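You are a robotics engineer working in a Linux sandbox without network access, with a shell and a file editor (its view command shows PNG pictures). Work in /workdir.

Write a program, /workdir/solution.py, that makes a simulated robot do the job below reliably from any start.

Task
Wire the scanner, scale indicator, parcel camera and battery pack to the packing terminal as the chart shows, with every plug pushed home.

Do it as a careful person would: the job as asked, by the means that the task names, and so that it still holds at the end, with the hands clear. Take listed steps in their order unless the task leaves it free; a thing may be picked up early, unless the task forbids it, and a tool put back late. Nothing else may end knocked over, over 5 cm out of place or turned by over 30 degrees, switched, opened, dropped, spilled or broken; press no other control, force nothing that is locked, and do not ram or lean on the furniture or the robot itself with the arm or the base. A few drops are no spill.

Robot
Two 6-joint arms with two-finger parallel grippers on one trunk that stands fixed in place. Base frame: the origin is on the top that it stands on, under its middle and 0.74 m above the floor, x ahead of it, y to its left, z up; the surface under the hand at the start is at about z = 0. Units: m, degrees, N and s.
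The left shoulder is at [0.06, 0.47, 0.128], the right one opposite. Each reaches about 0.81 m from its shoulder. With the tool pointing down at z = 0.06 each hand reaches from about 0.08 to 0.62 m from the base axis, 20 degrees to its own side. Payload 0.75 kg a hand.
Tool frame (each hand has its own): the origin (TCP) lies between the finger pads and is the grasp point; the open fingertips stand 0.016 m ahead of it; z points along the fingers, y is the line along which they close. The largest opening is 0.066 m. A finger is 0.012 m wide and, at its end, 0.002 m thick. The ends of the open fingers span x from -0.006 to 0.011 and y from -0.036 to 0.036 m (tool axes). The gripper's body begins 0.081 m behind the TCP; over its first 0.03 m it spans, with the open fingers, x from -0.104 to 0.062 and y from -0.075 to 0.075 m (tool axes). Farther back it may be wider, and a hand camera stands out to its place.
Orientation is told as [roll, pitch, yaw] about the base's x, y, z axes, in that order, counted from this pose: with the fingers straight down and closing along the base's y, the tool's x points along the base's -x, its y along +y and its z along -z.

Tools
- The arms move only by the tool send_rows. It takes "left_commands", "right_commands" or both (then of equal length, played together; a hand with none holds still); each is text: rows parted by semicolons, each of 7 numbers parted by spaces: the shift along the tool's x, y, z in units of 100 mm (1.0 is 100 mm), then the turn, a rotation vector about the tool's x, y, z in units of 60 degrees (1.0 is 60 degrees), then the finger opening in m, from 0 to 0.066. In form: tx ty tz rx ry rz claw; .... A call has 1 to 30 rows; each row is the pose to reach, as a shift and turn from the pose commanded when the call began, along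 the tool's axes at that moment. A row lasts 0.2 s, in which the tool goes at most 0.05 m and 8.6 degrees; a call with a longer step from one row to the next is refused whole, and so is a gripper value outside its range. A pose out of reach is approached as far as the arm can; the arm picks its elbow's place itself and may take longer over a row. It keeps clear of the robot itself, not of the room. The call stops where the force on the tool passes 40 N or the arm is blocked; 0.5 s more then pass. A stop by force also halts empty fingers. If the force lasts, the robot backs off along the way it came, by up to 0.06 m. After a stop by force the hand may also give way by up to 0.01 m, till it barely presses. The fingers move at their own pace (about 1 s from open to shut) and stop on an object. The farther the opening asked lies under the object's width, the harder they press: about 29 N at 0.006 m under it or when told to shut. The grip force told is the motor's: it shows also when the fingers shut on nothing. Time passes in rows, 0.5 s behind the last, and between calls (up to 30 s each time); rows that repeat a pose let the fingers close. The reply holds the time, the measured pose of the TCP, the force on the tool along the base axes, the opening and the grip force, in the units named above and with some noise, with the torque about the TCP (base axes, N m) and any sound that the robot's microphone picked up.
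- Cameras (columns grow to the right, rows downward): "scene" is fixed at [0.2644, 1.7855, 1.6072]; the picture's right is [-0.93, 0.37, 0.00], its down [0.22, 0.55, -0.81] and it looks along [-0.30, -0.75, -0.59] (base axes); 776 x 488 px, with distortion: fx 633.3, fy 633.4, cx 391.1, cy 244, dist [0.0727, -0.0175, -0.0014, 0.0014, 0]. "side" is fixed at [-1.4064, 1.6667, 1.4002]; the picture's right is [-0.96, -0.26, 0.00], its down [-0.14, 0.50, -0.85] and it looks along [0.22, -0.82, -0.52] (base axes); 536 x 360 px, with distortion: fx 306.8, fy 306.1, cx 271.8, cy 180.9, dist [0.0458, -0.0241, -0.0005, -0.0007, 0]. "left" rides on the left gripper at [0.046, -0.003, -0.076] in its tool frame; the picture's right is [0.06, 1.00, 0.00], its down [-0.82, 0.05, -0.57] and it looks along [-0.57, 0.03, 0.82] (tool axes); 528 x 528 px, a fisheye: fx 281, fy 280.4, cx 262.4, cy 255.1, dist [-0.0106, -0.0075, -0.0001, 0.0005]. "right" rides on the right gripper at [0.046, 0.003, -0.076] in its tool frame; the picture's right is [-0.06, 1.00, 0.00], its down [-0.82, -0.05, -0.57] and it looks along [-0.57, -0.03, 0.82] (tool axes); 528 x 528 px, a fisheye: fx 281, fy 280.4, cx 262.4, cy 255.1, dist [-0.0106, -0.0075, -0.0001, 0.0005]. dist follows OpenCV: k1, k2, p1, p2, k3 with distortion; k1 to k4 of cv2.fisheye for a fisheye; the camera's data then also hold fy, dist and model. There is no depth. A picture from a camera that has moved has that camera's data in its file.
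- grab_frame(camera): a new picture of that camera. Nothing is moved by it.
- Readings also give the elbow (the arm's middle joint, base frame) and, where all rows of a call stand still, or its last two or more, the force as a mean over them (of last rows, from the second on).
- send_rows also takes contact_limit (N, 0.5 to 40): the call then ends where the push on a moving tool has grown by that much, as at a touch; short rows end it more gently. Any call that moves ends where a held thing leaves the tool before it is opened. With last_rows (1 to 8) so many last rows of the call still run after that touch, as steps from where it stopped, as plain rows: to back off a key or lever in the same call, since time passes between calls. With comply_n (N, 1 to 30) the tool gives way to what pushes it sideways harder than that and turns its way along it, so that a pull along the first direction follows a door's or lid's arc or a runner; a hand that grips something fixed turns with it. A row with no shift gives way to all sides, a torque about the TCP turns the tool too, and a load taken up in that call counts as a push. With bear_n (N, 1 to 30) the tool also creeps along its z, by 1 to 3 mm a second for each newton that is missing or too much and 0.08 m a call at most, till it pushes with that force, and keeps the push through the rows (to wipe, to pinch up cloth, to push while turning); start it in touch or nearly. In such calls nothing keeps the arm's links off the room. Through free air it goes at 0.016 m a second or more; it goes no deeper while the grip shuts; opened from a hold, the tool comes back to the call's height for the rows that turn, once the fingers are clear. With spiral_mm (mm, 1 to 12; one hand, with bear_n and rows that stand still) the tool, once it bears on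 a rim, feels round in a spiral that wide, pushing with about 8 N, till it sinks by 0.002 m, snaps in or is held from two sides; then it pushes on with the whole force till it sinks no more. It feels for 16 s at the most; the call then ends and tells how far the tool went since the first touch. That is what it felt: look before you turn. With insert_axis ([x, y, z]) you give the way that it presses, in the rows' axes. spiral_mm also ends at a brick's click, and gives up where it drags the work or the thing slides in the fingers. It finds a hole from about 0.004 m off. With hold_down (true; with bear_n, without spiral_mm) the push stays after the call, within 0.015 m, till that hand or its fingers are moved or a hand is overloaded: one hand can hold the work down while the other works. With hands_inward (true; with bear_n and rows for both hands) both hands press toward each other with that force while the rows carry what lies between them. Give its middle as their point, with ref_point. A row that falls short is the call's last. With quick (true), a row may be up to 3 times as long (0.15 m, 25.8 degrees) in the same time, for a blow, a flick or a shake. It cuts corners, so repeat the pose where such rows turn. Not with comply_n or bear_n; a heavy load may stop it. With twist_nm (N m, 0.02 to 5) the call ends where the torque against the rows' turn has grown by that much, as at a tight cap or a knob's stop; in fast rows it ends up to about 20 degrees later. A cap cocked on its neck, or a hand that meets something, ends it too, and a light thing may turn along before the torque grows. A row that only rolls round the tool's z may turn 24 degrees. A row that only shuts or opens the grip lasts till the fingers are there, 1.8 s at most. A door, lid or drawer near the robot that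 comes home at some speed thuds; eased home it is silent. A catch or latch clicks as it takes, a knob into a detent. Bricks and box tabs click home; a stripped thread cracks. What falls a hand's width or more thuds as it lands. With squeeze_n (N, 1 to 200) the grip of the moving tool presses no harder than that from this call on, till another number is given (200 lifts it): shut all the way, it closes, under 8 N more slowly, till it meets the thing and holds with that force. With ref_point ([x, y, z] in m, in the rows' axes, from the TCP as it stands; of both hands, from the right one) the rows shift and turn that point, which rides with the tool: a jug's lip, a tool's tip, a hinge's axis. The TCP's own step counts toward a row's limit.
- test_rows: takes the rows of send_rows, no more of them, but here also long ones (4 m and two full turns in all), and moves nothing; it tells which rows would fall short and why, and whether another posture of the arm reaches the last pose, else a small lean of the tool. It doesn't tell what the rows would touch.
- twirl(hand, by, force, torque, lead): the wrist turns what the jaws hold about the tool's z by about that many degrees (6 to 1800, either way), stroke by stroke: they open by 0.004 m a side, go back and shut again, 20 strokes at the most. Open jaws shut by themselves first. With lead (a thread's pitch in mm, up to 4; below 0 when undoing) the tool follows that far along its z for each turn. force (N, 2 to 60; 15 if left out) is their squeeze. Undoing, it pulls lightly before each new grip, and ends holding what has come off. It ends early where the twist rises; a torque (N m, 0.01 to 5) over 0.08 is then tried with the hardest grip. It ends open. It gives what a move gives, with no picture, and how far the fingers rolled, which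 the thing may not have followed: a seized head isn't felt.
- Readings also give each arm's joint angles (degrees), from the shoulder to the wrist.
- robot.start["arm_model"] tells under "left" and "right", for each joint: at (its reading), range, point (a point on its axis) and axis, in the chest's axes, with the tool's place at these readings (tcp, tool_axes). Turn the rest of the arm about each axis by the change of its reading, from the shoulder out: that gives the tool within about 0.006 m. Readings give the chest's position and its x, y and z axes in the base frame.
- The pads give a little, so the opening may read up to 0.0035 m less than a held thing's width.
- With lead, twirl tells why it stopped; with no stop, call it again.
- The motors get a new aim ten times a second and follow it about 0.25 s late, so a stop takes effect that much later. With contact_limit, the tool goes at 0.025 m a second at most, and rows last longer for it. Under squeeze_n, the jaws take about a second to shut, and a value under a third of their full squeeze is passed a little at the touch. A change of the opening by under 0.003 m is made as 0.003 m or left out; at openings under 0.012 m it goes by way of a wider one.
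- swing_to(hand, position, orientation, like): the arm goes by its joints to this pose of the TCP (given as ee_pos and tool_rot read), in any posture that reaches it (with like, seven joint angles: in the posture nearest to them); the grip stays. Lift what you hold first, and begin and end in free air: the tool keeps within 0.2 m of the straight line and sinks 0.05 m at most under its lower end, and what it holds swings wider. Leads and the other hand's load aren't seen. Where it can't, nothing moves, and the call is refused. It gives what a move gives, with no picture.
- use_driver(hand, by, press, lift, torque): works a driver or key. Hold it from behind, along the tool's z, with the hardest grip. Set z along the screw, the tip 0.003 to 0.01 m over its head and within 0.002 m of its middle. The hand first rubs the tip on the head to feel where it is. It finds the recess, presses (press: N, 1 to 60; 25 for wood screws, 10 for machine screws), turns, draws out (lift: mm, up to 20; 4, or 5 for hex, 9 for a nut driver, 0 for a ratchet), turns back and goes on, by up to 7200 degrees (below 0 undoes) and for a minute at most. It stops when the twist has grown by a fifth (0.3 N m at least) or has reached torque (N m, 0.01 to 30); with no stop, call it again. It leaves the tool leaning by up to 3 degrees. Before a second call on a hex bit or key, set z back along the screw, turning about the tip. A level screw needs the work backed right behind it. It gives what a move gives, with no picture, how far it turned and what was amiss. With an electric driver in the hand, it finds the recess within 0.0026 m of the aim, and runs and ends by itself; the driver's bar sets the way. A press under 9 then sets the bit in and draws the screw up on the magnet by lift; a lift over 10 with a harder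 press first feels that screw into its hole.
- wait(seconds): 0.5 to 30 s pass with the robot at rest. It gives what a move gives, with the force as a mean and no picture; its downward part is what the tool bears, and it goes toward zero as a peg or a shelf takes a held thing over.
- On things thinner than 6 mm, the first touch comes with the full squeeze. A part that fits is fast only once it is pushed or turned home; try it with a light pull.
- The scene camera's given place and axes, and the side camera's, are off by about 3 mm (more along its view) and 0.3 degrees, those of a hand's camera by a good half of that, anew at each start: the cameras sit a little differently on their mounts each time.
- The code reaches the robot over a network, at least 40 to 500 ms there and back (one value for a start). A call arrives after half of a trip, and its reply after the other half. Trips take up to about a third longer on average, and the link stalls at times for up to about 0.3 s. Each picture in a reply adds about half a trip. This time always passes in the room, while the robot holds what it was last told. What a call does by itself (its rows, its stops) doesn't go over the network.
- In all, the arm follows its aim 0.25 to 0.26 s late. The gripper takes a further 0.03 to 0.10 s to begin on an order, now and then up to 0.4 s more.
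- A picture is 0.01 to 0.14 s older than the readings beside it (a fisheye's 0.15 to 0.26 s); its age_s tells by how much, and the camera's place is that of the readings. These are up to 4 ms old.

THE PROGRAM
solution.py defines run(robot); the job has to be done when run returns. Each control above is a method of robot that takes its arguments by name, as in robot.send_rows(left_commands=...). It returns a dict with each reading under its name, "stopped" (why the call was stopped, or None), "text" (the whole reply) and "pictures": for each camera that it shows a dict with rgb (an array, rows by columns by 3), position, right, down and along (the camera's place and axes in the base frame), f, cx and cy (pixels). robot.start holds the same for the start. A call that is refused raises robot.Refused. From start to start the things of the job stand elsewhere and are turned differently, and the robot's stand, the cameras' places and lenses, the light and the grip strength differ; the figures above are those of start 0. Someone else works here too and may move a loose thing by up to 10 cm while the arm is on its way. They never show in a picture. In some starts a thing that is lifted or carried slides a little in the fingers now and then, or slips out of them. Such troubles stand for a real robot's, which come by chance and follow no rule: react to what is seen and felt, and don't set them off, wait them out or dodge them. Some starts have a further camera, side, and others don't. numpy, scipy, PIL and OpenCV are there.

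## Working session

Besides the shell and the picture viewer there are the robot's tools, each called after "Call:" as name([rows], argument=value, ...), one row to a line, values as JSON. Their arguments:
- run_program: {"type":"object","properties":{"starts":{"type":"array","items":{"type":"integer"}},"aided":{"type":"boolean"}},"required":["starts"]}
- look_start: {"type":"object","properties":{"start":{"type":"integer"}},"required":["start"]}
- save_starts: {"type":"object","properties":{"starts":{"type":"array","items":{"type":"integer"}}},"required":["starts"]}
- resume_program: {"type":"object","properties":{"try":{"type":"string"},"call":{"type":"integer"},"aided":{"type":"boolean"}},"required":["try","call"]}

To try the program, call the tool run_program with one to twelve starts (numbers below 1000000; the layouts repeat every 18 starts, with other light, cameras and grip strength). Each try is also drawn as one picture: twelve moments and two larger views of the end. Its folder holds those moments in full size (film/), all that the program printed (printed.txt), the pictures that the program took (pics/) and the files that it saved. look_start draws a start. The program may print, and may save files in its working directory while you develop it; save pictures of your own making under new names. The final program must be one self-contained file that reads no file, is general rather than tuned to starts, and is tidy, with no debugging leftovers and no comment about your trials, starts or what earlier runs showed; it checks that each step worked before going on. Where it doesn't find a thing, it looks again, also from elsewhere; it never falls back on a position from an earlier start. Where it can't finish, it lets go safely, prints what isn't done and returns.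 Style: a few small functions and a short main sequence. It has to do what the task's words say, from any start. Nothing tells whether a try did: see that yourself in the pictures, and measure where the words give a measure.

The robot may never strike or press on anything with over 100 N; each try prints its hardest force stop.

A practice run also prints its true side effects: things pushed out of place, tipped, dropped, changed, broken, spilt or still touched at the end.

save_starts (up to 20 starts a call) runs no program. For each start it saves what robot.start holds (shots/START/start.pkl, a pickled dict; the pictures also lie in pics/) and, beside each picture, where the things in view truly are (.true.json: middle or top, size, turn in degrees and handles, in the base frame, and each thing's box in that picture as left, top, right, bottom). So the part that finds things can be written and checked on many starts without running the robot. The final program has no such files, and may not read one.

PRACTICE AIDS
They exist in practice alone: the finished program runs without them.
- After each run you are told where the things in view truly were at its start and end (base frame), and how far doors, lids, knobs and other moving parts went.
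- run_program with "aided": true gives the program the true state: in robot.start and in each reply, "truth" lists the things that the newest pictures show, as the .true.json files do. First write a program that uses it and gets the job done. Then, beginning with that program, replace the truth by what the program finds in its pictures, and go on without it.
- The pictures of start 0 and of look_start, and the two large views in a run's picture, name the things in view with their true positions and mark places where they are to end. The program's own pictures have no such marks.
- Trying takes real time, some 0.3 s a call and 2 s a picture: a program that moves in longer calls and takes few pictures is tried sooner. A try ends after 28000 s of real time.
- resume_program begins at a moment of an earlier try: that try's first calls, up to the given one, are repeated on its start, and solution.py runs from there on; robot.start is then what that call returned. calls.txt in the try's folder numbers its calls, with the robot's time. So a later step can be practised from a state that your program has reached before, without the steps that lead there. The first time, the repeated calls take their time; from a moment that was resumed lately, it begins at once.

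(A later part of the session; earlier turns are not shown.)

```bash
cd /workdir; cat dev/core.py; cat dev/plugs.py
```

```text
from functools import lru_cache

import cv2
import numpy as np
from scipy.spatial.transform import Rotation

MM, DEG = 0.001, np.pi / 180
DOWN = np.diag([-1.0, 1.0, -1.0])
SOCKET_Z = 32 * MM
LABELS = [  # text, y, z, letter height (mm), +1 for light print and -1 for dark
    ("DATA", 264.3, 48.7, 8.65, -1), ("SCANNER", 264.8, 12.7, 8.47, -1),
    ("DATA", 164.6, 48.7, 8.65, -1), ("SCALE", 164.9, 12.75, 8.47, -1),
    ("SCALE", 75.0, 48.8, 8.25, 1), ("SCANNER", 25.0, 48.8, 5.61, 1),
    ("POWER", -25.1, 48.85, 7.43, 1), ("CAMERA", -74.8, 48.9, 6.42, 1),
    ("PACKING TERMINAL", -0.2, 12.75, 8.48, 1),
    ("DATA", -165.0, 48.75, 8.65, -1), ("CAMERA", -164.8, 12.8, 8.47, -1),
    ("OUTPUT", -264.7, 48.8, 6.84, 1), ("BATTERY", -265.0, 12.85, 8.7, 1)]
MOUTHS = [  # y, width, height (mm), round, rimmed
    (265, 13.2, 5.5, 0, 0), (165, 4.6, 4.6, 1, 0), (75, 5.4, 5.4, 1, 1), (25, 14.0, 6.5, 0, 1),
    (-25, 7.4, 7.4, 1, 1), (-75, 13.7, 10.0, 0, 1), (-165, 13.0, 9.3, 0, 0), (-265, 7.4, 7.4, 1, 1)]
GLYPHS = {  # advance, left and right end of the ink, where a capital is 1409 high
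    "A": (1479, 51, 1425), "B": (1479, 137, 1386), "C": (1479, 84, 1423), "D": (1479, 137, 1393),
    "E": (1366, 137, 1286), "G": (1593, 84, 1467), "I": (569, 137, 432), "K": (1479, 137, 1460),
    "L": (1251, 137, 1188), "M": (1706, 137, 1569), "N": (1479, 137, 1341), "O": (1593, 84, 1507),
    "P": (1366, 137, 1296), "R": (1479, 137, 1437), "S": (1366, 59, 1286), "T": (1251, 23, 1229),
    "U": (1479, 123, 1353), "W": (1933, 2, 1931), "Y": (1366, 35, 1333), " ": (569, 0, 0)}
KERNING = {"AT": -152, "TA": -152, "PA": -152, "RY": -76}
INK_STEP = 0.06 * MM


# ---------------------------------------------------------------- poses and cameras

def frame(position=(0, 0, 0), rotation=np.eye(3)):
    pose = np.eye(4)
    pose[:3, :3], pose[:3, 3] = rotation, position
    return pose


def inverse(pose):
    return frame(-pose[:3, :3].T @ pose[:3, 3], pose[:3, :3].T)


def turn(vector):
    return cv2.Rodrigues(np.asarray(vector, float))[0]


def step(twist):
    """The pose that a shift and a rotation vector lead to."""
    return frame(twist[:3], turn(twist[3:]))


def between(a, b):
    """Shift and rotation vector from pose a to pose b, in a's axes."""
    d = inverse(a) @ b
    return np.r_[d[:3, 3], Rotation.from_matrix(d[:3, :3]).as_rotvec()]


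def apply(pose, points):
    return np.asarray(points) @ pose[:3, :3].T + pose[:3, 3]


def square(columns):
    u, _, vt = np.linalg.svd(np.transpose(columns))
    return u @ vt


def tool_pose(position, angles):
    return frame(position, Rotation.from_euler("xyz", angles, degrees=True).as_matrix() @ DOWN)


def heading(pose):
    """The turn of a plug or a tool about the vertical."""
    return np.arctan2(-pose[0, 1], pose[1, 1])


def wrapped(angle):
    return (angle + np.pi) % (2 * np.pi) - np.pi


def apart(a, b):
    """The level distance between two poses."""
    return np.linalg.norm((a - b)[:2, 3])


def slopes(function, x, delta=1e-6):
    """A function's value and its Jacobian at x."""
    value = function(x)
    return value, np.array([(function(x + d) - value) / delta for d in np.eye(len(x)) * delta]).T


class View:
    """A fisheye picture of a hand camera; pose is where the camera is held to be."""

    def __init__(self, picture):
        self.rgb = picture["rgb"].astype(np.float32)
        self.grey = self.rgb.mean(2)
        self.focal = np.array([picture["f"], picture["fy"]])
        self.centre = np.array([picture["cx"], picture["cy"]])
        self.bend = np.r_[np.asarray(picture["dist"])[::-1], 1.0]
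        self.pose = frame(picture["position"], square([picture[k] for k in ("right", "down", "along")]))

    def project(self, points, pose=None):
        pose = self.pose if pose is None else pose
        p = (np.asarray(points) - pose[:3, 3]) @ pose[:3, :3]
        radius = np.hypot(p[..., 0], p[..., 1]) + 1e-12
        angle = np.arctan2(radius, p[..., 2])
        scale = angle * np.polyval(self.bend, angle ** 2) / radius
        return p[..., :2] * scale[..., None] * self.focal + self.centre

    def shows(self, pixels):
        size = self.grey.shape[0]
        return ((np.linalg.norm(pixels - size / 2, axis=-1) < 0.53 * size)
                & (pixels.min(-1) > 4) & (pixels.max(-1) < size - 5))

    @staticmethod
    def sample(image, pixels):
        return cv2.remap(image, pixels.astype(np.float32), None, cv2.INTER_CUBIC)


# ---------------------------------------------------------------- print on the device fronts

def letter_strokes(letter):
    sheet = np.zeros((400, 400), np.uint8)
    cv2.putText(sheet, letter, (40, 340), cv2.FONT_HERSHEY_SIMPLEX, 12, 255, 1)
    points = np.argwhere(sheet)[:, ::-1]
    return (points - (points.min(0) + points.max(0)) / 2) / np.maximum(np.ptp(points, axis=0), 1)


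def draw_word(text, height):
    """A word in bold type, centred in its picture, and each letter's ends from that centre."""
    unit = height / 1409
    starts = np.cumsum([0] + [GLYPHS[c][0] + KERNING.get(text[i:i + 2], 0) for i, c in enumerate(text)])
    ends = np.array([np.add(GLYPHS[c][1:], x) for c, x in zip(text, starts)]) * unit
    ends -= (ends[0, 0] + ends[-1, 1]) / 2
    half = (np.array([ends[-1, 1], height / 2]) / INK_STEP + 100).astype(int)
    sheet = np.zeros(2 * half[::-1] + 1, np.float32)
    for letter, (left, right) in zip(text, ends):
        if letter != " ":
            size = [max(right - left - 295 * unit, 0), (1209 if letter in "CGOS" else 1169) * unit]
            at = np.round((letter_strokes(letter) * size + [(left + right) / 2, 0]) / INK_STEP + half)
            sheet[at[:, 1].astype(int), at[:, 0].astype(int)] = 1
    pen = [int(width * unit / INK_STEP) | 1 for width in (290, 240)]
    return cv2.dilate(sheet, cv2.getStructuringElement(cv2.MORPH_ELLIPSE, pen)), ends


class Mark:
    """A patch of a device front whose place in the row's frame is known."""

    def __init__(self, ink, y, z, size, offset=0.0):
        self.ink, self.size, self.offset = ink, np.array(size), offset
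        self.point = np.array([0, y - offset, z])

    @lru_cache(None)
    def template(self, grain):
        width, height = (self.size / grain).astype(int) | 1
        across, down = np.meshgrid(np.arange(width) - width // 2, np.arange(height) - height // 2)
        at = np.dstack([across * grain + self.offset, down * grain]) / INK_STEP
        soft = cv2.GaussianBlur(self.ink, (0, 0), 0.9 * grain / INK_STEP)
        return View.sample(soft, at + np.array(self.ink.shape[::-1]) // 2)

    def find(self, view, reach, least):
        """The pixel at which the mark shows within reach of its expected place, or None."""
        pixels = view.project(self.point + np.array([[0, 0, 0], [0, MM, 0], [0, 0, MM]]))
        seen_grain = MM / np.sqrt(abs(np.linalg.det(pixels[1:] - pixels[0])) + 1e-9)
        if not view.shows(pixels[0]) or seen_grain > 1.6 * MM:
            return None
        grain = (0.3 if seen_grain < 0.42 * MM else 0.5 if seen_grain < 0.8 * MM else 0.8) * MM
        template, spare = self.template(grain), int(reach / grain) + 2
        front = front_picture(view, self.point, np.array(template.shape) // 2 + spare, grain)
        score, shift = summit(cv2.matchTemplate(front, template, cv2.TM_CCOEFF_NORMED))
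        return view.project(self.point - np.r_[0, shift] * grain) if score > least else None


@lru_cache(None)
def marks(whole_words):
    """The labels as whole words, or in pairs of letters together with the sockets' mouths."""
    found = []
    for text, y, z, height, sign in LABELS:
        ink, ends = draw_word(text, height * MM)
        for part in np.array_split(ends, 1 if whole_words else len(text) // 2):
            left, right = part[0, 0], part[-1, 1]
            size = (right - left + 2 * MM, (height + 4) * MM)
            found.append(Mark(ink * sign, y * MM, z * MM, size, (left + right) / 2))
    across, down = np.meshgrid(*[np.arange(-250, 251) * INK_STEP / MM] * 2)
    for y, width, height, is_round, rimmed in [] if whole_words else MOUTHS:
        out = (np.hypot(across, down) - width / 2 if is_round
               else np.maximum(abs(across) - width / 2, abs(down) - height / 2))
        ink = (abs(out) < 0.4) * 1.0 if rimmed else (out < 0) * -1.0
        found.append(Mark(ink.astype(np.float32), y * MM, SOCKET_Z, ((width + 5) * MM, (height + 5) * MM)))
    return found


def front_picture(view, middle, half, grain):
    """The plane of the device fronts seen square on, half = (rows, columns) round its middle."""
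    across, down = np.meshgrid(np.arange(-half[1], half[1] + 1), np.arange(-half[0], half[0] + 1))
    return view.sample(view.grey, view.project(middle - np.dstack([0 * down, across, down]) * grain))


def summit(scores):
    """The best score and its place from the map's middle, to a fraction of a cell."""
    _, best, _, (i, j) = cv2.minMaxLoc(scores)
    if not (0 < i < scores.shape[1] - 1 and 0 < j < scores.shape[0] - 1):
        return 0.0, np.zeros(2)
    fraction = [(a - c) / (2 * (a - 2 * b + c) - 1e-9) for a, b, c in (scores[j, i - 1:i + 2], scores[j - 1:j + 2, i])]
    return best, np.add([i, j], fraction) - np.array(scores.shape[::-1]) // 2


def fit_camera(view, prior, spread, pairs, noise):
    """Fits the view's pose to (point, pixel) pairs; gives its covariance and the pairs that agree."""
    points, pixels = (np.array(side) for side in zip(*pairs))
    twist, belief = between(prior, view.pose), np.linalg.inv(spread)
    for scale in np.geomspace(8, 2 * noise, 9):
        miss, jacobian = slopes(lambda t: (view.project(points, prior @ step(t)) - pixels).ravel(), twist)
        distance = np.hypot(miss[::2], miss[1::2])
        weight = np.repeat((2 / scale) ** 2 / (1 + (distance / scale) ** 2) ** 2, 2)
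        information = belief + (jacobian.T * weight) @ jacobian
        twist = twist - np.linalg.solve(information, jacobian.T @ (weight * miss) + belief @ twist)
    view.pose = prior @ step(twist)
    return np.linalg.inv(information), int((distance < 4 * noise).sum())


def register(view, prior, spread):
    """Corrects the view's pose by the print that it shows; gives the covariance and the marks used."""
    doubt = 3 * np.sqrt(np.trace(spread[:3, :3]) + 0.02 * np.trace(spread[3:, 3:]))
    stages = [(True, min(doubt, 25 * MM), 0.55, 1.0)] if doubt > 8 * MM else []
    for whole_words, reach, least, noise in stages + [(False, 5 * MM, 0.75, 0.4), (False, 1.5 * MM, 0.78, 0.2)]:
        pairs = [(mark.point, mark.find(view, reach, least)) for mark in marks(whole_words)]
        pairs = [pair for pair in pairs if pair[1] is not None]
        left, agreed = fit_camera(view, prior, spread, pairs, noise) if pairs else (spread, 0)
    if agreed < (3 if stages else 1):
        view.pose, left, agreed = prior, spread, 0
    return left, agreed


# ---------------------------------------------------------------- arm geometry and calibration

class Chain:
    """Kinematics of one arm in the base frame, with joint angles in radians."""

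    def __init__(self, model, chest):
        self.used = [i for i, axis in enumerate(model["axis"]) if any(axis)]
        axes = np.array(model["axis"])[self.used]
        self.axes = axes / np.linalg.norm(axes, axis=1)[:, None]
        self.points = np.array(model["point"])[self.used] + chest
        self.zero = np.array(model["at"])[self.used] * DEG
        self.limits = np.array(model["range"])[self.used].T * DEG
        self.home = frame(np.add(model["tcp"], chest), square(model["tool_axes"]))

    def links(self, joints):
        poses = [np.eye(4)]
        for axis, point, angle in zip(self.axes, self.points, joints - self.zero):
            rotation = turn(axis * angle)
            poses.append(poses[-1] @ frame(point - rotation @ point, rotation))
        return np.array(poses[1:])

    def forward(self, joints):
        return self.links(joints)[-1] @ self.home

    def jacobian(self, joints, point=(0, 0, 0)):
        """Motion of a point of the tool for each joint: shift and turn in the base's axes."""
        links = self.links(joints)
        axes = np.einsum("jab,jb->ja", links[:, :3, :3], self.axes)
        pivots = np.einsum("jab,jb->ja", links[:, :3, :3], self.points) + links[:, :3, 3]
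        return np.hstack([np.cross(axes, apply(links[-1] @ self.home, point) - pivots), axes]).T

    def solve(self, goal, joints):
        """The joints nearest to the given ones that reach the goal, and whether they do."""
        weights = np.array([1, 1, 1, 0.1, 0.1, 0.1])
        for _ in range(40):
            pose = self.forward(joints)
            miss = (between(pose, goal).reshape(2, 3) @ pose[:3, :3].T).ravel() * weights
            if abs(miss).max() < 2e-6:
                break
            jacobian = self.jacobian(joints) * weights[:, None]
            change = np.linalg.solve(jacobian.T @ jacobian + 1e-5 * np.eye(6), jacobian.T @ miss)
            joints = joints + change / max(1, abs(change).max() / 0.3)
        return joints, abs(miss).max() < 0.2 * MM

    def match(self, pose, joints):
        """The coarsely read joints, refined by the finely read pose."""
        weights = np.array([1, 1, 1, 0.1, 0.1, 0.1]) / (0.1 * MM)
        now = self.forward(joints)
        miss = (between(now, pose).reshape(2, 3) @ now[:3, :3].T).ravel() * weights
        jacobian = self.jacobian(joints) * weights[:, None]
        return joints + np.linalg.solve(jacobian.T @ jacobian + np.eye(6) / (0.1 * DEG) ** 2, jacobian.T @ miss)


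class Calibration:
    """Kalman filter for the row's place and for how far each arm truly is from its readings."""

    ROW = [15 * MM, 15 * MM, 3 * DEG]
    ARM = np.r_[np.array([1, 0.7, 0.9, 2.5, 2.5, 3.5, 1, 1.5]) * DEG, [1.3 * MM] * 3, [0.2 * DEG] * 3, [1.5 * MM] * 3]
    PLAY = np.r_[[0.4 * MM] * 3, [0.2 * DEG] * 3]

    def __init__(self):
        spread = np.r_[self.ROW, self.ARM, self.PLAY, self.ARM, self.PLAY]
        self.state, self.covariance = np.zeros(len(spread)), np.diag(spread ** 2)
        size = len(self.ARM) + len(self.PLAY)
        self.slots = {hand: np.r_[0:3, 3 + i * size:3 + (i + 1) * size] for i, hand in enumerate(("left", "right"))}

    def row(self):
        return step(np.r_[self.state[:2], 0, 0, 0, self.state[2]])

    def tool(self, arm, joints, values=None):
        """The tool's true pose in the row's frame at these joint readings."""
        v = self.state[self.slots[arm.hand]] if values is None else values
        true = joints + v[3:9]
        true[1:3] += v[9:11] * arm.chain.jacobian(joints)[2, 1:3]
        row = step(np.r_[v[:2], 0, 0, 0, v[2]] - np.r_[v[17:20], 0, 0, 0])
        return inverse(row) @ arm.chain.forward(true) @ step(v[20:26])

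    def mount(self, arm, values=None):
        v = self.state[self.slots[arm.hand]] if values is None else values
        return arm.mount @ step(v[11:17])

    def loosen(self, arm, travel):
        """The unmodelled part of the error changes as the arm moves."""
        play, kept = self.slots[arm.hand][-6:], np.exp(-0.05 - travel / (60 * MM))
        self.state[play] *= kept
        self.covariance[play] *= kept
        self.covariance[:, play] *= kept
        self.covariance[play, play] += (1 - kept ** 2) * self.PLAY ** 2

    def expect(self, arm):
        slots = self.slots[arm.hand]

        def camera(values):
            return self.tool(arm, arm.joints, values) @ self.mount(arm, values)

        pose = camera(self.state[slots])
        gain = np.zeros((6, len(self.state)))
        gain[:, slots] = slopes(lambda values: between(pose, camera(values)), self.state[slots])[1]
        return pose, gain, gain @ self.covariance @ gain.T

    def update(self, arm, view, start=None):
        """Places the view in the row's frame and learns from it; gives the marks that it showed."""
        prior, gain, spread = self.expect(arm)
        view.pose = prior if start is None else start
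        left, agreed = register(view, prior, spread)
        blend = self.covariance @ gain.T @ np.linalg.inv(spread)
        self.state += blend @ between(prior, view.pose)
        self.covariance -= blend @ (spread - left) @ blend.T
        return agreed


def row_guesses(view):
    """Distinct places of the row at which single labels show in the view, best first."""
    grain, scored, guesses = 1.0 * MM, [], []
    camera = view.pose[:3, 3]
    for x in camera[0] + np.geomspace(0.1, 0.45, 22):
        middle = np.array([x, camera[1], SOCKET_Z])
        front = front_picture(view, middle, (60, 300), grain)
        for mark in marks(True):
            score, (across, down) = summit(cv2.matchTemplate(front, mark.template(grain), cv2.TM_CCOEFF_NORMED))
            if score > 0.55 and abs(middle[2] - down * grain - mark.point[2]) < 35 * MM:
                scored.append((score, x, middle[1] - across * grain - mark.point[1]))
    for _, x, y in sorted(scored, reverse=True):
        if all(np.hypot(x - other[0], y - other[1]) > 20 * MM for other in guesses):
            guesses.append(np.array([x, y, 0]))
    return guesses[:8]


def find_row(calibration, arm, view):
    """Starts an arm's calibration from a guess that enough of the print agrees with; tells if there is one."""
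    expected, _, spread = calibration.expect(arm)
    for roll in np.array([0, 5, -5, 10, -10]) * DEG:
        view.pose = rolled = expected @ inverse(arm.mount) @ step([0, 0, 0, 0, 0, roll]) @ arm.mount
        for guess in row_guesses(view):
            view.pose = frame(-guess) @ rolled
            if register(view, view.pose, spread)[1] >= 10:
                if not calibration.state.any():
                    calibration.state[:2] = guess[:2]
                return calibration.update(arm, view, view.pose) >= 10
    return False
from core import *
from collections import namedtuple
from itertools import product
# ---------------------------------------------------------------- plugs in pictures

Lead = namedtuple("Lead", "name half tip sockets hue contrast")
LEADS = [  # half the plug's body, its tip's length, y of the device's and the terminal's socket, colour
    Lead("yellow", (15 * MM, 9 * MM, 6 * MM), 9 * MM, (265 * MM, 25 * MM), (0.5, -0.92), (0.4, 0.6, -1.0)),
    Lead("white", (15 * MM, 6 * MM, 6 * MM), 14 * MM, (165 * MM, 75 * MM), (0.3, 0.11), (1.0, -0.3, 0.0)),
    Lead("blue", (15 * MM, 9 * MM, 7 * MM), 13 * MM, (-165 * MM, -75 * MM), (-0.2, 0.7), (-0.3, -0.7, 1.0)),
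    Lead("red", (15 * MM, 6.5 * MM, 6.5 * MM), 10 * MM, (-265 * MM, -25 * MM), (1.35, 0.06), (1.0, -0.6, -0.4))]
SOCKETS = {socket: lead for lead in LEADS for socket in lead.sockets}
CABLE_LENGTH, CABLE_RADIUS = 0.36, 2 * MM
ROUNDING = 2 * MM
RELIEF = np.array([[-15, 4.0], [-25, 2.8]]) * MM  # place along the plug and radius, at both ends


class Colours:
    """A view's colours against the table's, and which lead each pixel may belong to."""

    def __init__(self, view):
        self.view = view
        grid = np.mgrid[-0.3:-0.01:0.01, -0.4:0.4:0.01, 0:1].reshape(3, -1).T
        pixels = view.project(grid)
        table = view.sample(view.rgb, pixels[view.shows(pixels)][None])[0]
        green = table[table[:, 1] > 1.2 * table[:, 0] + 3]
        self.ratio = view.rgb / np.median(green if len(green) > 30 else table, axis=0).astype(np.float32)
        soft = np.log(cv2.GaussianBlur(self.ratio, (0, 0), 0.8) + 0.03)
        hue = soft[..., ::2] - soft[..., 1:2]
        distances = [np.linalg.norm(hue - lead.hue, axis=2) for lead in LEADS]
        nearest, bright = np.argmin(distances, axis=0), soft.max(2)
        self.bare, self.masks = np.float32((np.linalg.norm(hue, axis=2) < 0.17) & (bright > -0.55)), {}
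        for i, lead in enumerate(LEADS):
            telling = bright > 0.3 if lead.name == "white" else (distances[i] < np.linalg.norm(hue, axis=2)) & (bright > -0.5)
            self.masks[lead.name] = ((nearest == i) & telling).astype(np.uint8)

    def share(self, mask, points):
        """The share of these points (the last axis but one) that show within the mask."""
        pixels = self.view.project(points)
        return np.mean(self.view.sample(np.float32(mask), pixels) * self.view.shows(pixels), axis=-1)

    def solid(self, *leads):
        """Where these leads show, without the thin fringes in which two colours blend."""
        return sum(cv2.morphologyEx(self.masks[lead.name], cv2.MORPH_OPEN, np.ones((3, 3))) for lead in leads)

    def ridge(self, lead):
        return cv2.GaussianBlur(np.float32(self.masks[lead.name]), (0, 0), 2.0)

    @lru_cache(8)
    def contrast(self, lead):
        return cv2.GaussianBlur(self.ratio @ np.float32(lead.contrast), (0, 0), 0.6)


def unit(vectors):
    return vectors / (np.linalg.norm(vectors, axis=-1, keepdims=True) + 1e-12)


def outline(lead, eye):
    """Points on the plug's outline as seen from eye, with outward normals, all in the plug's frame."""
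    core, centres, normals = np.array(lead.half) - ROUNDING, [], []
    for axis, first, second in product(range(3), (-1, 1), (-1, 1)):
        middle, along = core * np.roll([0, first, second], axis), np.eye(3)[axis]
        facing = np.delete((eye - middle) * middle, axis) > 0
        if facing[0] != facing[1]:
            normal = unit(np.cross(along, eye - middle))
            for share in np.linspace(-0.9, 0.9, 11 if axis == 0 else 7):
                centres.append(middle + share * core * along)
                normals.append(normal * np.sign(normal @ middle))
    for angle in np.arange(10, 360, 20) * DEG:
        normal = turn(unit(eye) * angle) @ unit(np.cross(eye, [1, 0, 0]))
        centres.append(core * np.sign(normal))
        normals.append(unit(normal - unit(eye - centres[-1]) * (normal @ unit(eye - centres[-1]))))
    normals = np.array(normals)
    points = centres + ROUNDING * normals
    places = np.linspace(*RELIEF[:, 0], 8)
    tail, radii = np.outer(places, [1, 0, 0]), np.interp(-places, -RELIEF[:, 0], RELIEF[:, 1])[:, None]
    clear = np.all(np.linalg.norm(np.cross(unit(points - eye), (tail - eye)[:, None]), axis=2) > radii + 0.6 * MM, axis=0)
    sides = np.repeat(np.outer([-1, 1], unit(np.cross([1, 0, 0], eye))), 6, axis=0)
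    flanks = np.tile(tail[1:-1], (2, 1)) + np.tile(radii[1:-1], (2, 1)) * sides
    spans = np.sort((np.outer([-1, 1], np.add(lead.half, 0.6 * MM))[:, None] - eye) / (flanks - eye + 1e-9), axis=0)
    free = spans[0].max(1) > spans[1].min(1)
    return np.vstack([points[clear], flanks[free]]), np.vstack([normals[clear], sides[free]])


def edges(colours, lead, pose, reach):
    """Outline points, their directions in the picture, the edge's pixels and whether one was found."""
    view = colours.view
    points, normals = outline(lead, apply(inverse(pose), view.pose[:3, 3]))
    pixels = view.project(apply(pose, points))
    outward = unit(view.project(apply(pose, points + 0.2 * MM * normals)) - pixels)
    offsets = np.arange(-reach - 3, reach + 3.1, 0.5)
    profile = view.sample(colours.contrast(lead), pixels[:, None] + offsets[:, None] * outward[:, None])
    fall = profile[:, 5:-7] - profile[:, 7:-5]
    beyond = np.maximum(profile[:, 12:] - sum(lead.contrast), 0)
    merit = (fall - 0.3 * beyond) * np.exp(-0.5 * (offsets[6:-6] / reach) ** 2)
    peak = np.zeros(fall.shape, bool)
    peak[:, 1:-1] = (fall[:, 1:-1] >= fall[:, :-2]) & (fall[:, 1:-1] > fall[:, 2:])
    rows, best = np.arange(len(points)), np.where(peak, merit, -9)[:, 1:-1].argmax(1) + 1
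    a, b, c = (fall[rows, best + i] for i in (-1, 0, 1))
    shift = 0.2 + offsets[6:-6][best] + 0.25 * np.clip((a - c) / (a - 2 * b + c - 1e-9), -1, 1)
    found = peak[rows, best] & (merit[rows, best] > 0.04) & view.shows(pixels)
    return points, outward, pixels + shift[:, None] * outward, found


def fit_plug(colours, lead, prior, spread, reaches=(8, 5, 3, 2)):
    """The plug's pose that fits its outline best, and the share of the outline that agrees."""
    view, twist, belief = colours.view, np.zeros(6), np.diag(np.asarray(spread) ** -2.0)
    for reach in reaches:
        points, outward, pixels, found = edges(colours, lead, prior @ step(twist), reach)
        for scale in (reach / 2, reach / 3, reach / 4):
            miss, jacobian = slopes(lambda t: ((view.project(apply(prior @ step(t), points)) - pixels) * outward).sum(1), twist)
            weight = found * (1.5 / scale) ** 2 / (1 + (miss / scale) ** 2) ** 2
            twist = twist - np.linalg.solve(belief + (jacobian.T * weight) @ jacobian, jacobian.T @ (weight * miss) + belief @ twist)
    return prior @ step(twist), float(np.mean(found & (abs(miss) < 0.8)))


def lying(lead, x, y, heading, on_edge=False):
    return frame([x, y, lead.half[1 if on_edge else 2]], turn([0, 0, heading]) @ turn([on_edge * np.pi / 2, 0, 0]))


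def on_open_table(points):
    """Whether these places lie before the devices or beside them."""
    return (points[..., 0] < -8 * MM) | (abs(points[..., 1]) > 310 * MM)


def thick_spots(colours, lead):
    """Places over the table where the lead's colour is too wide to be its cable."""
    view = colours.view
    grid = np.mgrid[-0.42:0.1:0.002, -0.55:0.55:0.002, 0:1][..., 0].transpose(1, 2, 0) + [0, 0, lead.half[2]]
    pixels, distance = view.project(grid), np.linalg.norm(grid - view.pose[:3, 3], axis=2)
    width = view.sample(cv2.distanceTransform(colours.masks[lead.name], cv2.DIST_L2, 5), pixels) * distance / view.focal[0]
    width = cv2.GaussianBlur(width * view.shows(pixels) * on_open_table(grid) * (distance < 0.42), (0, 0), 1.5)
    spots = (width == cv2.dilate(width, np.ones((17, 17)))) & (width > 3.2 * MM) & (width < 14 * MM)
    return grid[spots][np.argsort(-width[spots])][:6]


def rough_pose(colours, lead, spot):
    """The lying pose round the spot at which the lead's colour fills the body and not its surroundings."""
    view, (length, width, height) = colours.view, lead.half
    body = np.array(list(product(np.linspace(-0.85, 0.85, 6), (-0.7, 0, 0.7), (-0.7, 0.8)))) * lead.half
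    tail = np.outer([-20 * MM, -23 * MM, -26 * MM, -30 * MM], [1, 0, 0])
    round_it = np.array([(x, s * (width + 5 * MM), 0) for x in np.linspace(-25, 20, 8) * MM for s in (-1, 1)]
                        + [(length + d * MM, y * width, height) for d in (4, 8) for y in (-0.6, 0, 0.6)])
    weights = np.r_[[1 / len(body)] * len(body), [0.3 / len(tail)] * len(tail), [-0.7 / len(round_it)] * len(round_it)]
    poses = [lying(lead, *spot[:2], heading) @ frame([x * MM, y * MM, 0])
             for heading in np.arange(0, 360, 10) * DEG for x in range(-9, 10, 3) for y in (-2, 0, 2)]
    points = np.vstack([body, tail, round_it])
    mask = cv2.GaussianBlur(np.float32(colours.masks[lead.name]), (0, 0), 1.0)
    return poses[(view.sample(mask, view.project([apply(pose, points) for pose in poses])) @ weights).argmax()]


ON_TABLE = np.r_[5 * MM, 5 * MM, 0.7 * MM, 1.5 * DEG, 1.5 * DEG, 15 * DEG]


def lying_plugs(colours, lead):
    """Pose and agreement of each plug of this lead that the view shows on the table, best first."""
    fits = []
    for spot in thick_spots(colours, lead):
        rough = rough_pose(colours, lead, spot)
        both_ways = [fit_plug(colours, lead, rough @ frame(rotation=turn([0, 0, angle])), ON_TABLE) for angle in (0, np.pi)]
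        fits.append(max(both_ways, key=lambda fit: fit[1] + 0.04 * fit[0][0, 0]))
    return sorted(fits, key=lambda fit: -fit[1])


def cable_behind(colours, lead, plug):
    """Places on the cable of a lying plug, 10 mm apart and heading toward it, as far as it can be followed."""
    ridge, stretch = colours.ridge(lead), np.outer([0, 3, 6], [MM, 0, 0])
    tail = frame([*plug[:2, 3], CABLE_RADIUS], turn([0, 0, heading(plug)]))
    paths = [(0.0, [tail @ step([0, 0, 0, 0, 0, angle]) @ frame([-20 * MM, 0, 0])], []) for angle in np.radians([0, -12, 12, 180])]
    for _ in range(15):
        grown = []
        for (score, places, seen), bend in product(paths, np.radians([0, -8, 8, -17, 17, -28, 28])):
            place = places[-1] @ step([0, 0, 0, 0, 0, bend]) @ frame([-10 * MM, 0, 0])
            share = colours.share(ridge, [apply(place, stretch)])[0]
            grown.append((score + share - 0.6 * bend ** 2, places + [place], seen + [share > 0.4]))
        paths = sorted(grown, key=lambda path: -path[0])[:30]
    _, places, seen = paths[0]
    return places[1:1 + next((i for i in range(len(seen)) if not any(seen[i:i + 4])), len(seen))]


def onto_cable(colours, lead, place):
    """The place, shifted sideways and turned onto the cable that shows near it."""
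    twists = np.array([(0, y, 0, 0, 0, angle) for y in np.arange(-20, 21) * MM for angle in np.arange(-24, 25, 3) * DEG])
    line = np.outer(np.linspace(-18, 12, 11), [MM, 0, 0])
    shares = colours.share(colours.ridge(lead), [apply(place @ step(twist), line) for twist in twists])
    return place @ step(twists[np.argmax(shares - abs(twists) @ [0, 8, 0, 0, 0, 0.2])])


def crossings(colours, lead, plug):
    """The other leads that lie across the cable of a lying plug, each with the point where it does."""
    sections = np.mgrid[0:10:2, -3:3.1:1, 0:1][..., 0].transpose(1, 2, 0) * MM
    found = []
    for place in cable_behind(colours, lead, plug):
        points = apply(place, sections)
        hidden = colours.share(colours.solid(lead), points) < 0.1
        found += [(other, place) for other in LEADS
                  if other != lead and np.any(hidden & (colours.share(colours.solid(other), points) > 0.45))]
    return found
```

```bash
cd /workdir; ls -la --time-style=full-iso runs/021_start40 runs/021_start42 runs/021_start39; ls -la --time-style=full-iso runs/021_start40/pics | tail -8; cat runs/021_start40/printed.txt; ls -la --time-style=full-iso runs/021_start*/dbg.txt; free -g; nproc
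```

```text
runs/021_start39:
total 79412
drwxr-xr-x  4 agent agent     4096 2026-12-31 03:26:15.081632351 +0000 .
drwxr-xr-x 76 agent agent     4096 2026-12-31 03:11:32.953595144 +0000 ..
-rw-r--r--  1 agent agent     7416 1970-01-01 00:00:00.000000000 +0000 calls.txt
-rw-r--r--  1 agent agent    11619 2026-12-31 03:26:01.577689116 +0000 dbg.txt
drwxr-xr-x  2 agent agent     4096 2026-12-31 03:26:15.053632350 +0000 film
-rw-r--r--  1 agent agent  1097083 1970-01-01 00:00:00.000000000 +0000 film.png
-rw-r--r--  1 agent agent 80101901 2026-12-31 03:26:01.645631784 +0000 log.pkl
drwxr-xr-x  2 agent agent    12288 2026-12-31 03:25:59.030435924 +0000 pics
-rw-r--r--  1 agent agent        0 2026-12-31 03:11:32.632638168 +0000 printed.txt
-rw-r--r--  1 agent agent    68104 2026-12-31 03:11:32.317501123 +0000 solution.py

runs/021_start40:
total 1148
drwxr-xr-x  4 agent agent    4096 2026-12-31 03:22:37.701623182 +0000 .
drwxr-xr-x 76 agent agent    4096 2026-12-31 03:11:32.953595144 +0000 ..
-rw-r--r--  1 agent agent    5943 1970-01-01 00:00:00.000000000 +0000 calls.txt
-rw-r--r--  1 agent agent    9825 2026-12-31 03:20:21.085617420 +0000 dbg.txt
drwxr-xr-x  2 agent agent    4096 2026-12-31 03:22:37.665623181 +0000 film
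-rw-r--r--  1 agent agent 1065722 1970-01-01 00:00:00.000000000 +0000 film.png
drwxr-xr-x  2 agent agent    4096 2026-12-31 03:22:25.177622654 +0000 pics
-rw-r--r--  1 agent agent       0 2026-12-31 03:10:54.289411393 +0000 printed.txt
-rw-r--r--  1 agent agent   68104 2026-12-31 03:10:53.930913946 +0000 solution.py

runs/021_start42:
total 92676
drwxr-xr-x  4 agent agent     4096 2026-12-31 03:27:14.381634852 +0000 .
drwxr-xr-x 76 agent agent     4096 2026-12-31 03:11:32.953595144 +0000 ..
-rw-r--r--  1 agent agent     8329 1970-01-01 00:00:00.000000000 +0000 calls.txt
-rw-r--r--  1 agent agent    13140 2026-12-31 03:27:00.097634250 +0000 dbg.txt
drwxr-xr-x  2 agent agent     4096 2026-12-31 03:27:14.349634851 +0000 film
-rw-r--r--  1 agent agent  1227510 1970-01-01 00:00:00.000000000 +0000 film.png
-rw-r--r--  1 agent agent 93547130 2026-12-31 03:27:00.169634253 +0000 log.pkl
drwxr-xr-x  2 agent agent    12288 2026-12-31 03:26:57.967216698 +0000 pics
-rw-r--r--  1 agent agent        0 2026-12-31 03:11:31.245965426 +0000 printed.txt
-rw-r--r--  1 agent agent    68104 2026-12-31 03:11:30.706051660 +0000 solution.py
-rw-r--r-- 1 agent agent    275 1970-01-01 00:00:00.000000000 +0000 304_left.json
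-rw-r--r-- 1 agent agent 401421 1970-01-01 00:00:00.000000000 +0000 304_left.png
-rw-r--r-- 1 agent agent    276 1970-01-01 00:00:00.000000000 +0000 308_left.json
-rw-r--r-- 1 agent agent 409580 1970-01-01 00:00:00.000000000 +0000 308_left.png
-rw-r--r-- 1 agent agent    277 1970-01-01 00:00:00.000000000 +0000 313_right.json
-rw-r--r-- 1 agent agent 341810 1970-01-01 00:00:00.000000000 +0000 313_right.png
-rw-r--r-- 1 agent agent    277 1970-01-01 00:00:00.000000000 +0000 315_right.json
-rw-r--r-- 1 agent agent 336499 1970-01-01 00:00:00.000000000 +0000 315_right.png
-rw-r--r-- 1 agent agent 10093 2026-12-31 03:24:43.325628481 +0000 runs/021_start36/dbg.txt
-rw-r--r-- 1 agent agent 10376 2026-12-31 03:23:34.856560373 +0000 runs/021_start37/dbg.txt
-rw-r--r-- 1 agent agent 11619 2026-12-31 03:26:01.577689116 +0000 runs/021_start39/dbg.txt
-rw-r--r-- 1 agent agent  9825 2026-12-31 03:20:21.085617420 +0000 runs/021_start40/dbg.txt
-rw-r--r-- 1 agent agent 13140 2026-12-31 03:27:00.097634250 +0000 runs/021_start42/dbg.txt
-rw-r--r-- 1 agent agent 11686 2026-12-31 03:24:52.073628850 +0000 runs/021_start43/dbg.txt
-rw-r--r-- 1 agent agent 10750 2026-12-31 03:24:44.233628519 +0000 runs/021_start44/dbg.txt
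-rw-r--r-- 1 agent agent 10897 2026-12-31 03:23:48.001626147 +0000 runs/021_start46/dbg.txt
-rw-r--r-- 1 agent agent 11818 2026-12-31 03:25:16.669629887 +0000 runs/021_start47/dbg.txt
-rw-r--r-- 1 agent agent 10543 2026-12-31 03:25:09.249629574 +0000 runs/021_start48/dbg.txt
-rw-r--r-- 1 agent agent 12081 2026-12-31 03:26:07.077632013 +0000 runs/021_start50/dbg.txt
-rw-r--r-- 1 agent agent 12053 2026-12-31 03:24:33.825628080 +0000 runs/021_start53/dbg.txt
               total        used        free      shared  buff/cache   available
Mem:               3           0           3           0           0           3
Swap:              0           0           0
2
```

```bash
cd /workdir; grep -n -B2 -A30 "red (" runs/021_start43/dbg.txt | head -120; cat dev/pic.py; cat dev/replay.py; cat dev/summ.py
```

```text
23-50   held (-0.4 0.5 -1.3 | -0 -22 0) 0.97 plug (-15.0 264.9 32.4 | -0 -0 0) 0.0166 
24-57   note {y: [-67,219@-20], w: [-111,129@-0, -113,43@0], b: [-110,-99@-21, -80,-19@-20], r: [-4,-336@17, -29,-254@17]} 
25:57 red (-29.3 -254.3 6.5 | 0 0 17) -0.025 True (right, 38) 
26-59   note {y: [-67,219@-20], w: [-111,129@-0, -113,43@0], b: [-110,-99@-22, -79,-18@-21], r: [-30,-254@17, -4,-336@17]} 
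27-59  aside -85,-217@0 0.0 
28-61   note {y: [-67,219@-20], w: [-111,129@-0, -113,43@0], b: [-110,-99@-22, -79,-18@-21], r: [-29,-254@17, -4,-336@17]} 
29-61   crowd 0.0 [0.0, 0.0, 0.0, 0.0, 0.0] 
30-63   lying (-29.2 -254.4 6.8 | 0 1 17) 1.0 
31-66   held (-0.7 -0.6 -2.0 | 0 -21 0) 0.94 plug (-28.6 -254.9 6.3 | -0 -1 17) 0.0118 
32-68   held (-0.4 -0.6 -2.3 | 0 -21 0) 0.95 plug (-84.7 -217.5 16.0 | -0 0 -0) 0.0118 
33-73   note {y: [-67,219@-20], w: [-111,129@-0, -113,43@0], b: [-111,-99@-22, -80,-19@-21], r: [-82,-216@27, -4,-336@17]} 
34-75   note {y: [-67,219@-20], w: [-111,129@-0, -113,43@0], b: [-111,-99@-22, -80,-19@-21], r: [-5,-336@8, -82,-216@27]} 
35:75 red (-4.7 -335.7 6.5 | 0 0 8) -0.265 False (right, 30) 
36-77   note {y: [-67,219@-20], w: [-111,129@-0, -113,43@0], b: [-111,-99@-22, -80,-19@-21], r: [-5,-335@9, -82,-216@27]} 
37-77   crowd 0.0 [0.0, 0.0, 0.0, 0.0, 0.0] 
38-79   lying (-5.5 -335.7 7.4 | -0 1 8) 1.0 
39-84   held (7.1 -0.8 7.6 | -0 -33 1) 0.83 plug (-4.5 -337.7 7.3 | 1 1 8) 0.0118 
40-84 TROUBLE the fingers dont get down on the red plug 
41-91   note {y: [-67,219@-20], w: [-113,43@-0, -111,129@-0], b: [-110,-99@-21, -80,-19@-21]} 
42-93   note {y: [-67,219@-20], w: [-113,43@-1, -112,129@-0], b: [-80,-19@-21, -110,-100@-21], r: [-82,-217@27]} 
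43-95   note {y: [-67,219@-20], w: [-113,43@-1, -112,129@-0], b: [-79,-19@-20, -110,-99@-22], r: [-81,-216@27]} 
44-100   note {y: [-67,219@-20], w: [-112,43@-0, -112,129@-0], b: [-110,-99@-21, -79,-19@-21], r: [-81,-216@27]} 
45-105   note {y: [-67,219@-20], w: [-112,43@-0, -112,129@-0], b: [-110,-99@-22, -79,-19@-21], r: [-4,-338@7, -81,-216@27]} 
46-107   note {y: [-67,219@-20], w: [-112,43@-0, -112,129@-0], b: [-110,-99@-22, -79,-19@-21], r: [-81,-216@27, -4,-338@6]} 
47:107 red (-4.0 -338.0 6.5 | 0 0 6) -0.265 False (right, 30) 
48-109   note {y: [-67,219@-20], w: [-112,43@-0, -112,129@-0], b: [-110,-99@-22, -79,-19@-21], r: [-4,-338@7, -82,-216@28]} 
49-109  tug red -4,-338@6 -43,-344@6 -113,-316@6 0.7 right 22 
50-123   pinched -44,-343@6 (-43.5 -342.4 2.0 | 0 -22 6) 0.0022 [-5.2  1.  12.8] 
51-129   note {y: [-67,219@-20], w: [-112,43@-0, -112,129@-0], b: [-111,-99@-21, -79,-19@-21], r: [-69,-316@9, -82,-216@28]} 
52-131   note {y: [-67,219@-20], w: [-112,43@-0, -112,129@-0], b: [-110,-99@-22, -79,-19@-21], r: [-82,-216@23, -69,-316@9]} 
53:131 red (-69.4 -315.7 6.5 | 0 0 9) -0.265 False (right, 22) 
54-133   note {y: [-67,219@-20], w: [-112,43@-0, -112,129@-0], b: [-110,-99@-22, -79,-19@-21], r: [-70,-316@9, -83,-218@24]} 
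55-133   crowd 0.0 [0.0, 0.0, 0.0, 0.0, 0.0] 
56-135   lying (-69.4 -315.6 6.9 | 0 0 9) 1.0 
57-139   held (-0.6 -0.6 -1.2 | 0 -22 0) 0.92 plug (-69.1 -316.5 6.9 | -0 0 9) 0.0118 
58-141   held (-0.6 -0.5 -1.4 | 0 -22 0) 0.92 plug (-41.7 -265.0 30.3 | 0 0 -0) 0.0118 
59-143   held (-0.5 -0.5 -1.5 | -0 -22 0) 0.94 plug (-35.4 -264.7 31.5 | 0 0 0) 0.0118 
60-144   before (-27.5 -265.2 31.9 | -0 0 0) 
61-146   press 3 2.3 [-8.  -5.9  0.9] False 
62-147   press 6 3.5 [-13.2  -6.7  -0.9] False 
63-148   press 9 5.0 [-12.7  -2.3   0.7] False 
64-149   press 12 5.6 [-20.2  -7.7   0.5] False 
65-150   press 15 7.4 [-21.7  -8.1  -0.1] False 
66-151   press 18 10.0 [-22.6  -5.2   0. ] True 
67-152   press 21 10.5 [-33.4 -10.5   2.3] True 
68-154   held (-0.1 -0.6 -1.7 | 0 -23 0) 0.91 plug (-15.0 -264.7 32.5 | -0 1 -0) 0.0118 
69-158   note {y: [-67,219@-20], w: [-113,43@-0, -112,129@-0], b: [-110,-99@-22, -79,-19@-21], r: [-72,-208@1]} 
70-158 blue (-110.3 -99.3 7.0 | 0 0 -22) -0.165 False (right, 22) 
71-160   note {y: [-67,219@-20], w: [-113,43@-0, -112,129@-0], b: [-79,-19@-21, -110,-100@-21], r: [-72,-208@1]} 
72-160   crowd 0.0 [0.0, 0.0, 0.0, 0.0, 0.0] 
73-162   lying (-110.2 -99.4 6.9 | -0 0 -21) 1.0 
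74-165   held (0.7 -0.3 -3.2 | 0 -22 0) 0.99 plug (-110.3 -99.9 7.3 | -0 0 -21) 0.0166 
75-167   held (0.1 -0.3 -2.7 | 0 -19 0) 0.94 plug (-41.8 -167.4 31.7 | -0 -4 -1) 0.0166 
76-169   held (0.1 -0.4 -2.7 | 0 -19 0) 0.96 plug (-37.3 -165.5 31.6 | 0 0 0) 0.0166 
77-170   before (-29.7 -165.0 31.3 | -0 -0 0) 
78-172   press 3 2.8 [-5.3 -4.1  0.8] False 
79-173   press 6 4.4 [-10.5  -4.6   0. ] False 
80-174   press 9 7.3 [-15.3  -8.8   0. ] False 
81-175   press 12 8.4 [-21.3 -11.3  -0.5] False 
82-176   press 15 10.8 [-19.2  -6.9   0.5] False 
83-177   press 18 13.6 [-26.8 -12.2  -0.9] True 
--
134-266   held (-1.3 -0.5 -1.2 | 0 -21 -0) 0.91 plug (-14.8 -74.9 32.1 | 0 -0 -0) 0.0166 
135-270   note {y: [-66,217@1], r: [-72,-208@1]} 
136:270 red (-72.0 -208.1 6.5 | 0 0 1) -0.025 False (right, 38) 
137-272   note {y: [-66,217@1], r: [-73,-208@1]} 
138-272   crowd 0.0 [0.0, 0.0, 0.0, 0.0, 0.0] 
139-274   lying (-72.2 -207.8 7.4 | -1 0 1) 1.0 
140-278   held (0.1 -0.4 -1.4 | 0 -38 0) 0.9 plug (-71.6 -209.6 6.9 | -1 0 1) 0.0118 
141-280   held (-0.2 -0.4 -1.3 | 0 -38 0) 0.97 plug (-39.9 -27.4 32.0 | -0 -0 -0) 0.0118 
142-282   held (-0.1 -0.4 -1.3 | -0 -38 0) 0.95 plug (-34.0 -24.7 30.8 | 0 0 0) 0.0118 
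143-283   before (-28.2 -23.4 30.8 | 0 0 0) 
144-285   press 3 2.1 [ 4.5 12.  -0.7] False 
145-286   press 6 2.5 [-15.8 -17.   -0.5] False 
146-287   press 9 3.9 [-17.8 -19.2   0.8] False 
147-288   press 12 5.3 [-14.7  -4.7   2.8] False 
148-289   press 15 6.2 [-18.2  -6.    2.4] False 
149-290   press 18 9.2 [-21.1  -8.2   1.2] True 
150-291    !! send_rows None stopped in row 4 (right hand): the force on the tool passed its limit at 40 N (the readings are from after the stop); the commanded pose is now the measured one 
151-293   held (-0.1 -0.4 -1.2 | 0 -38 0) 0.85 plug (-14.7 -24.9 32.3 | -1 -0 -0) 0.0118 
152-300   note {y: [-66,217@1]} 
153-300 yellow (-66.1 217.2 6.0 | 0 0 1) 0.025 False (left, 22) 
154-302   note {y: [-66,217@0]} 
155-302   crowd 0.0 [0.0, 0.0, 0.0, 0.0, 0.0] 
156-304   lying (-66.7 216.9 5.8 | 0 -0 1) 1.0 
157-307   held (0.3 0.3 0.1 | 0 -22 -0) 0.97 plug (-66.5 217.2 5.7 | 0 -0 1) 0.0166 
158-309   held (0.4 0.3 -0.1 | 0 -21 0) 0.96 plug (-38.8 26.0 32.1 | -0 -0 0) 0.0166 
159-311   held (0.3 0.2 -0.1 | 0 -21 0) 0.97 plug (-33.4 24.4 32.1 | 0 -0 0) 0.0166 
160-312   before (-25.7 25.0 31.7 | 0 -0 -0) 
161-314   press 3 1.4 [-6.8  4.2  0.9] False 
162-315   press 6 2.6 [-14.3  10.4   0.4] False 
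163-316   press 9 3.0 [-16.1   7.5   1.7] False 
164-317   press 12 4.3 [-17.2   6.5   1. ] False 
165-318   press 15 5.3 [-19.2   5.4   1.7] False 
166-319   press 18 5.6 [-23.1   8.4   1.2] False 
167-320   press 21 9.5 [-27.4   8.8  -0.3] True 
168-322   held (0.6 0.2 -0.4 | 0 -21 -0) 0.96 plug (-14.7 25.2 32.2 | -0 0 0) 0.0166 
169:329   check red (-14.8 -264.6 32.2 | 2 0 1) 1.0 
170-331   check blue (-14.5 -164.9 31.9 | 0 0 -0) 1.0 
171-333   check blue (-15.1 -74.9 32.5 | 0 0 -0) 1.0 
172:335   check red (-14.6 -24.7 32.1 | -1 -0 -1) 0.92 
173-340   check yellow (-15.0 25.2 32.4 | -0 0 -0) 1.0 
174-342   check white (-15.2 74.9 32.5 | -0 -1 -0) 0.98 
175-344   check white (-15.2 164.9 32.0 | -1 0 0) 0.86 
176-346   check yellow (-14.7 264.5 32.0 | 0 0 0) 1.0 
177-348 END 8 {-0.265: 1} 
"""pic.py run cols scale call... : hand pictures of these calls (the next picture at or after each)"""
import sys,pickle,cv2,numpy as np
L=pickle.load(open(f'/workdir/runs/{sys.argv[1]}/log.pkl','rb')); cols,sc=int(sys.argv[2]),float(sys.argv[3]); ims=[]
for c in map(int,sys.argv[4:]):
    while L[c][0]!='grab_frame': c+=1
    im=list(L[c][2]['pictures'].values())[0]['rgb'][::-1,::-1,::-1][90:]
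    im=cv2.resize((255*(im/255.)**.75).astype(np.uint8),None,fx=sc,fy=sc,interpolation=cv2.INTER_AREA)
    cv2.putText(im,str(c),(5,20),0,0.6,(0,255,255),2); ims.append(im)
while len(ims)%cols: ims.append(ims[0]*0)
cv2.imwrite('/workdir/view/a.png',np.vstack([np.hstack(ims[i:i+cols]) for i in range(0,len(ims),cols)]))
import sys; sys.path.insert(0,'/workdir/dev')
from core import *
import pickle,time
np.set_printoptions(precision=1,suppress=True,linewidth=220,sign=' ')
class A:
    def __init__(s,st,h):
        s.hand=h; s.chain=Chain(st['arm_model'][h],st['chest position'])
        s.mount=inverse(tool_pose(st[h+'_ee_pos'],st[h+'_tool_rot']))@View(st['pictures'][h]).pose
        s.read(st)
    def read(s,r):
        s.seen=tool_pose(r[s.hand+'_ee_pos'],r[s.hand+'_tool_rot'])
        s.joints=s.chain.match(s.seen,np.array(r[s.hand+'_joint angles'])[s.chain.used]*DEG)
def replay(f,upto=10**9):
    L=pickle.load(open(f,'rb'))[:upto+1]; st=L[0][2]; arms={h:A(st,h) for h in('left','right')}; cal=Calibration(); out=[]; known=set()
    for i,(n,k,r) in enumerate(L):
        if 'clock' in r:
            for a in arms.values():
                old=a.seen; a.read(r); d=between(old,a.seen); cal.loosen(a,np.linalg.norm(d[:3])+.1*np.linalg.norm(d[3:]))
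        if n=='grab_frame':
            a=arms[k['camera']]; v=View(r['pictures'][a.hand]); pr=cal.expect(a)[0]
            if a.hand not in known:
                m=-1
                if find_row(cal,a,v): known.add(a.hand); m=99
            else: m=cal.update(a,v)
            out.append((i,a.hand,v,m,between(pr,v.pose)))
    return out,cal,arms
if __name__=='__main__':
    for f in sys.argv[1:]:
        out,cal,arms=replay(f+'/log.pkl'); print(f,cal.state[:3]/[MM,MM,DEG],'marks',' '.join(str(o[3]) for o in out))
        for h in cal.slots:
            v=cal.state[cal.slots[h]]; print('   ',v[3:11]/DEG,v[11:14]/MM,v[14:17]/DEG,v[17:20]/MM)
"""summ.py run-prefix : one block for each try"""
import sys,glob,re
for d in sorted(sum([glob.glob(f'/workdir/runs/{p}*') for p in sys.argv[1:]],[]),key=lambda d:(d.split('/')[-1][:3],int(d.split('start')[-1]))):
    try: L=open(d+'/dbg.txt').read().split('\n')
    except Exception: print(d,'no log'); continue
    seq=[]; snaps=[]; enters=0; was=False; chk=[]; ex=[]
    for l in L:
        w=l.split()
        if len(w)<2: continue
        if w[1] in('white','blue','red','yellow'): seq.append(w[1][0]+(re.search(r'(left|right)',l).group(1)[0].upper() if re.search(r'(left|right)',l) else '~'))
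        elif w[1]=='before': enters+=1; was=False
        elif w[1]=='press':
            if 'True' in l and not was: snaps.append(w[2]); was=True
        elif w[1]=='check': chk.append(re.search(r'\((\S+)',l).group(1).lstrip('-'))
        elif w[1] not in('note','held','lying','beside','moved','crowd'): ex.append(l[:150] if 'passed its limit' not in l else l[:4]+' force stop')
    print(d.split('/')[-1],' '.join(seq),'| enters',enters,'snaps',' '.join(snaps),'| chk',' '.join(chk))
    for l in ex[:22]: print('     ',l)
```

```bash
cd /workdir; python dev/pic.py 021_start43 3 0.9 57 75 77 79 84 109; cat runs/021_start43/calls.txt | sed -n 76,92p
```

```text
76 99.4 s send_rows
77 99.4 s grab_frame
78 101.3 s send_rows
79 101.3 s grab_frame
80 102.8 s send_rows
81 104.0 s send_rows
82 105.2 s send_rows
83 106.5 s send_rows
84 106.6 s grab_frame
85 107.9 s send_rows
86 109.4 s send_rows
87 111.0 s send_rows
88 112.6 s swing_to
89 114.6 s swing_to
90 115.8 s send_rows
91 115.8 s grab_frame
92 118.4 s send_rows
```

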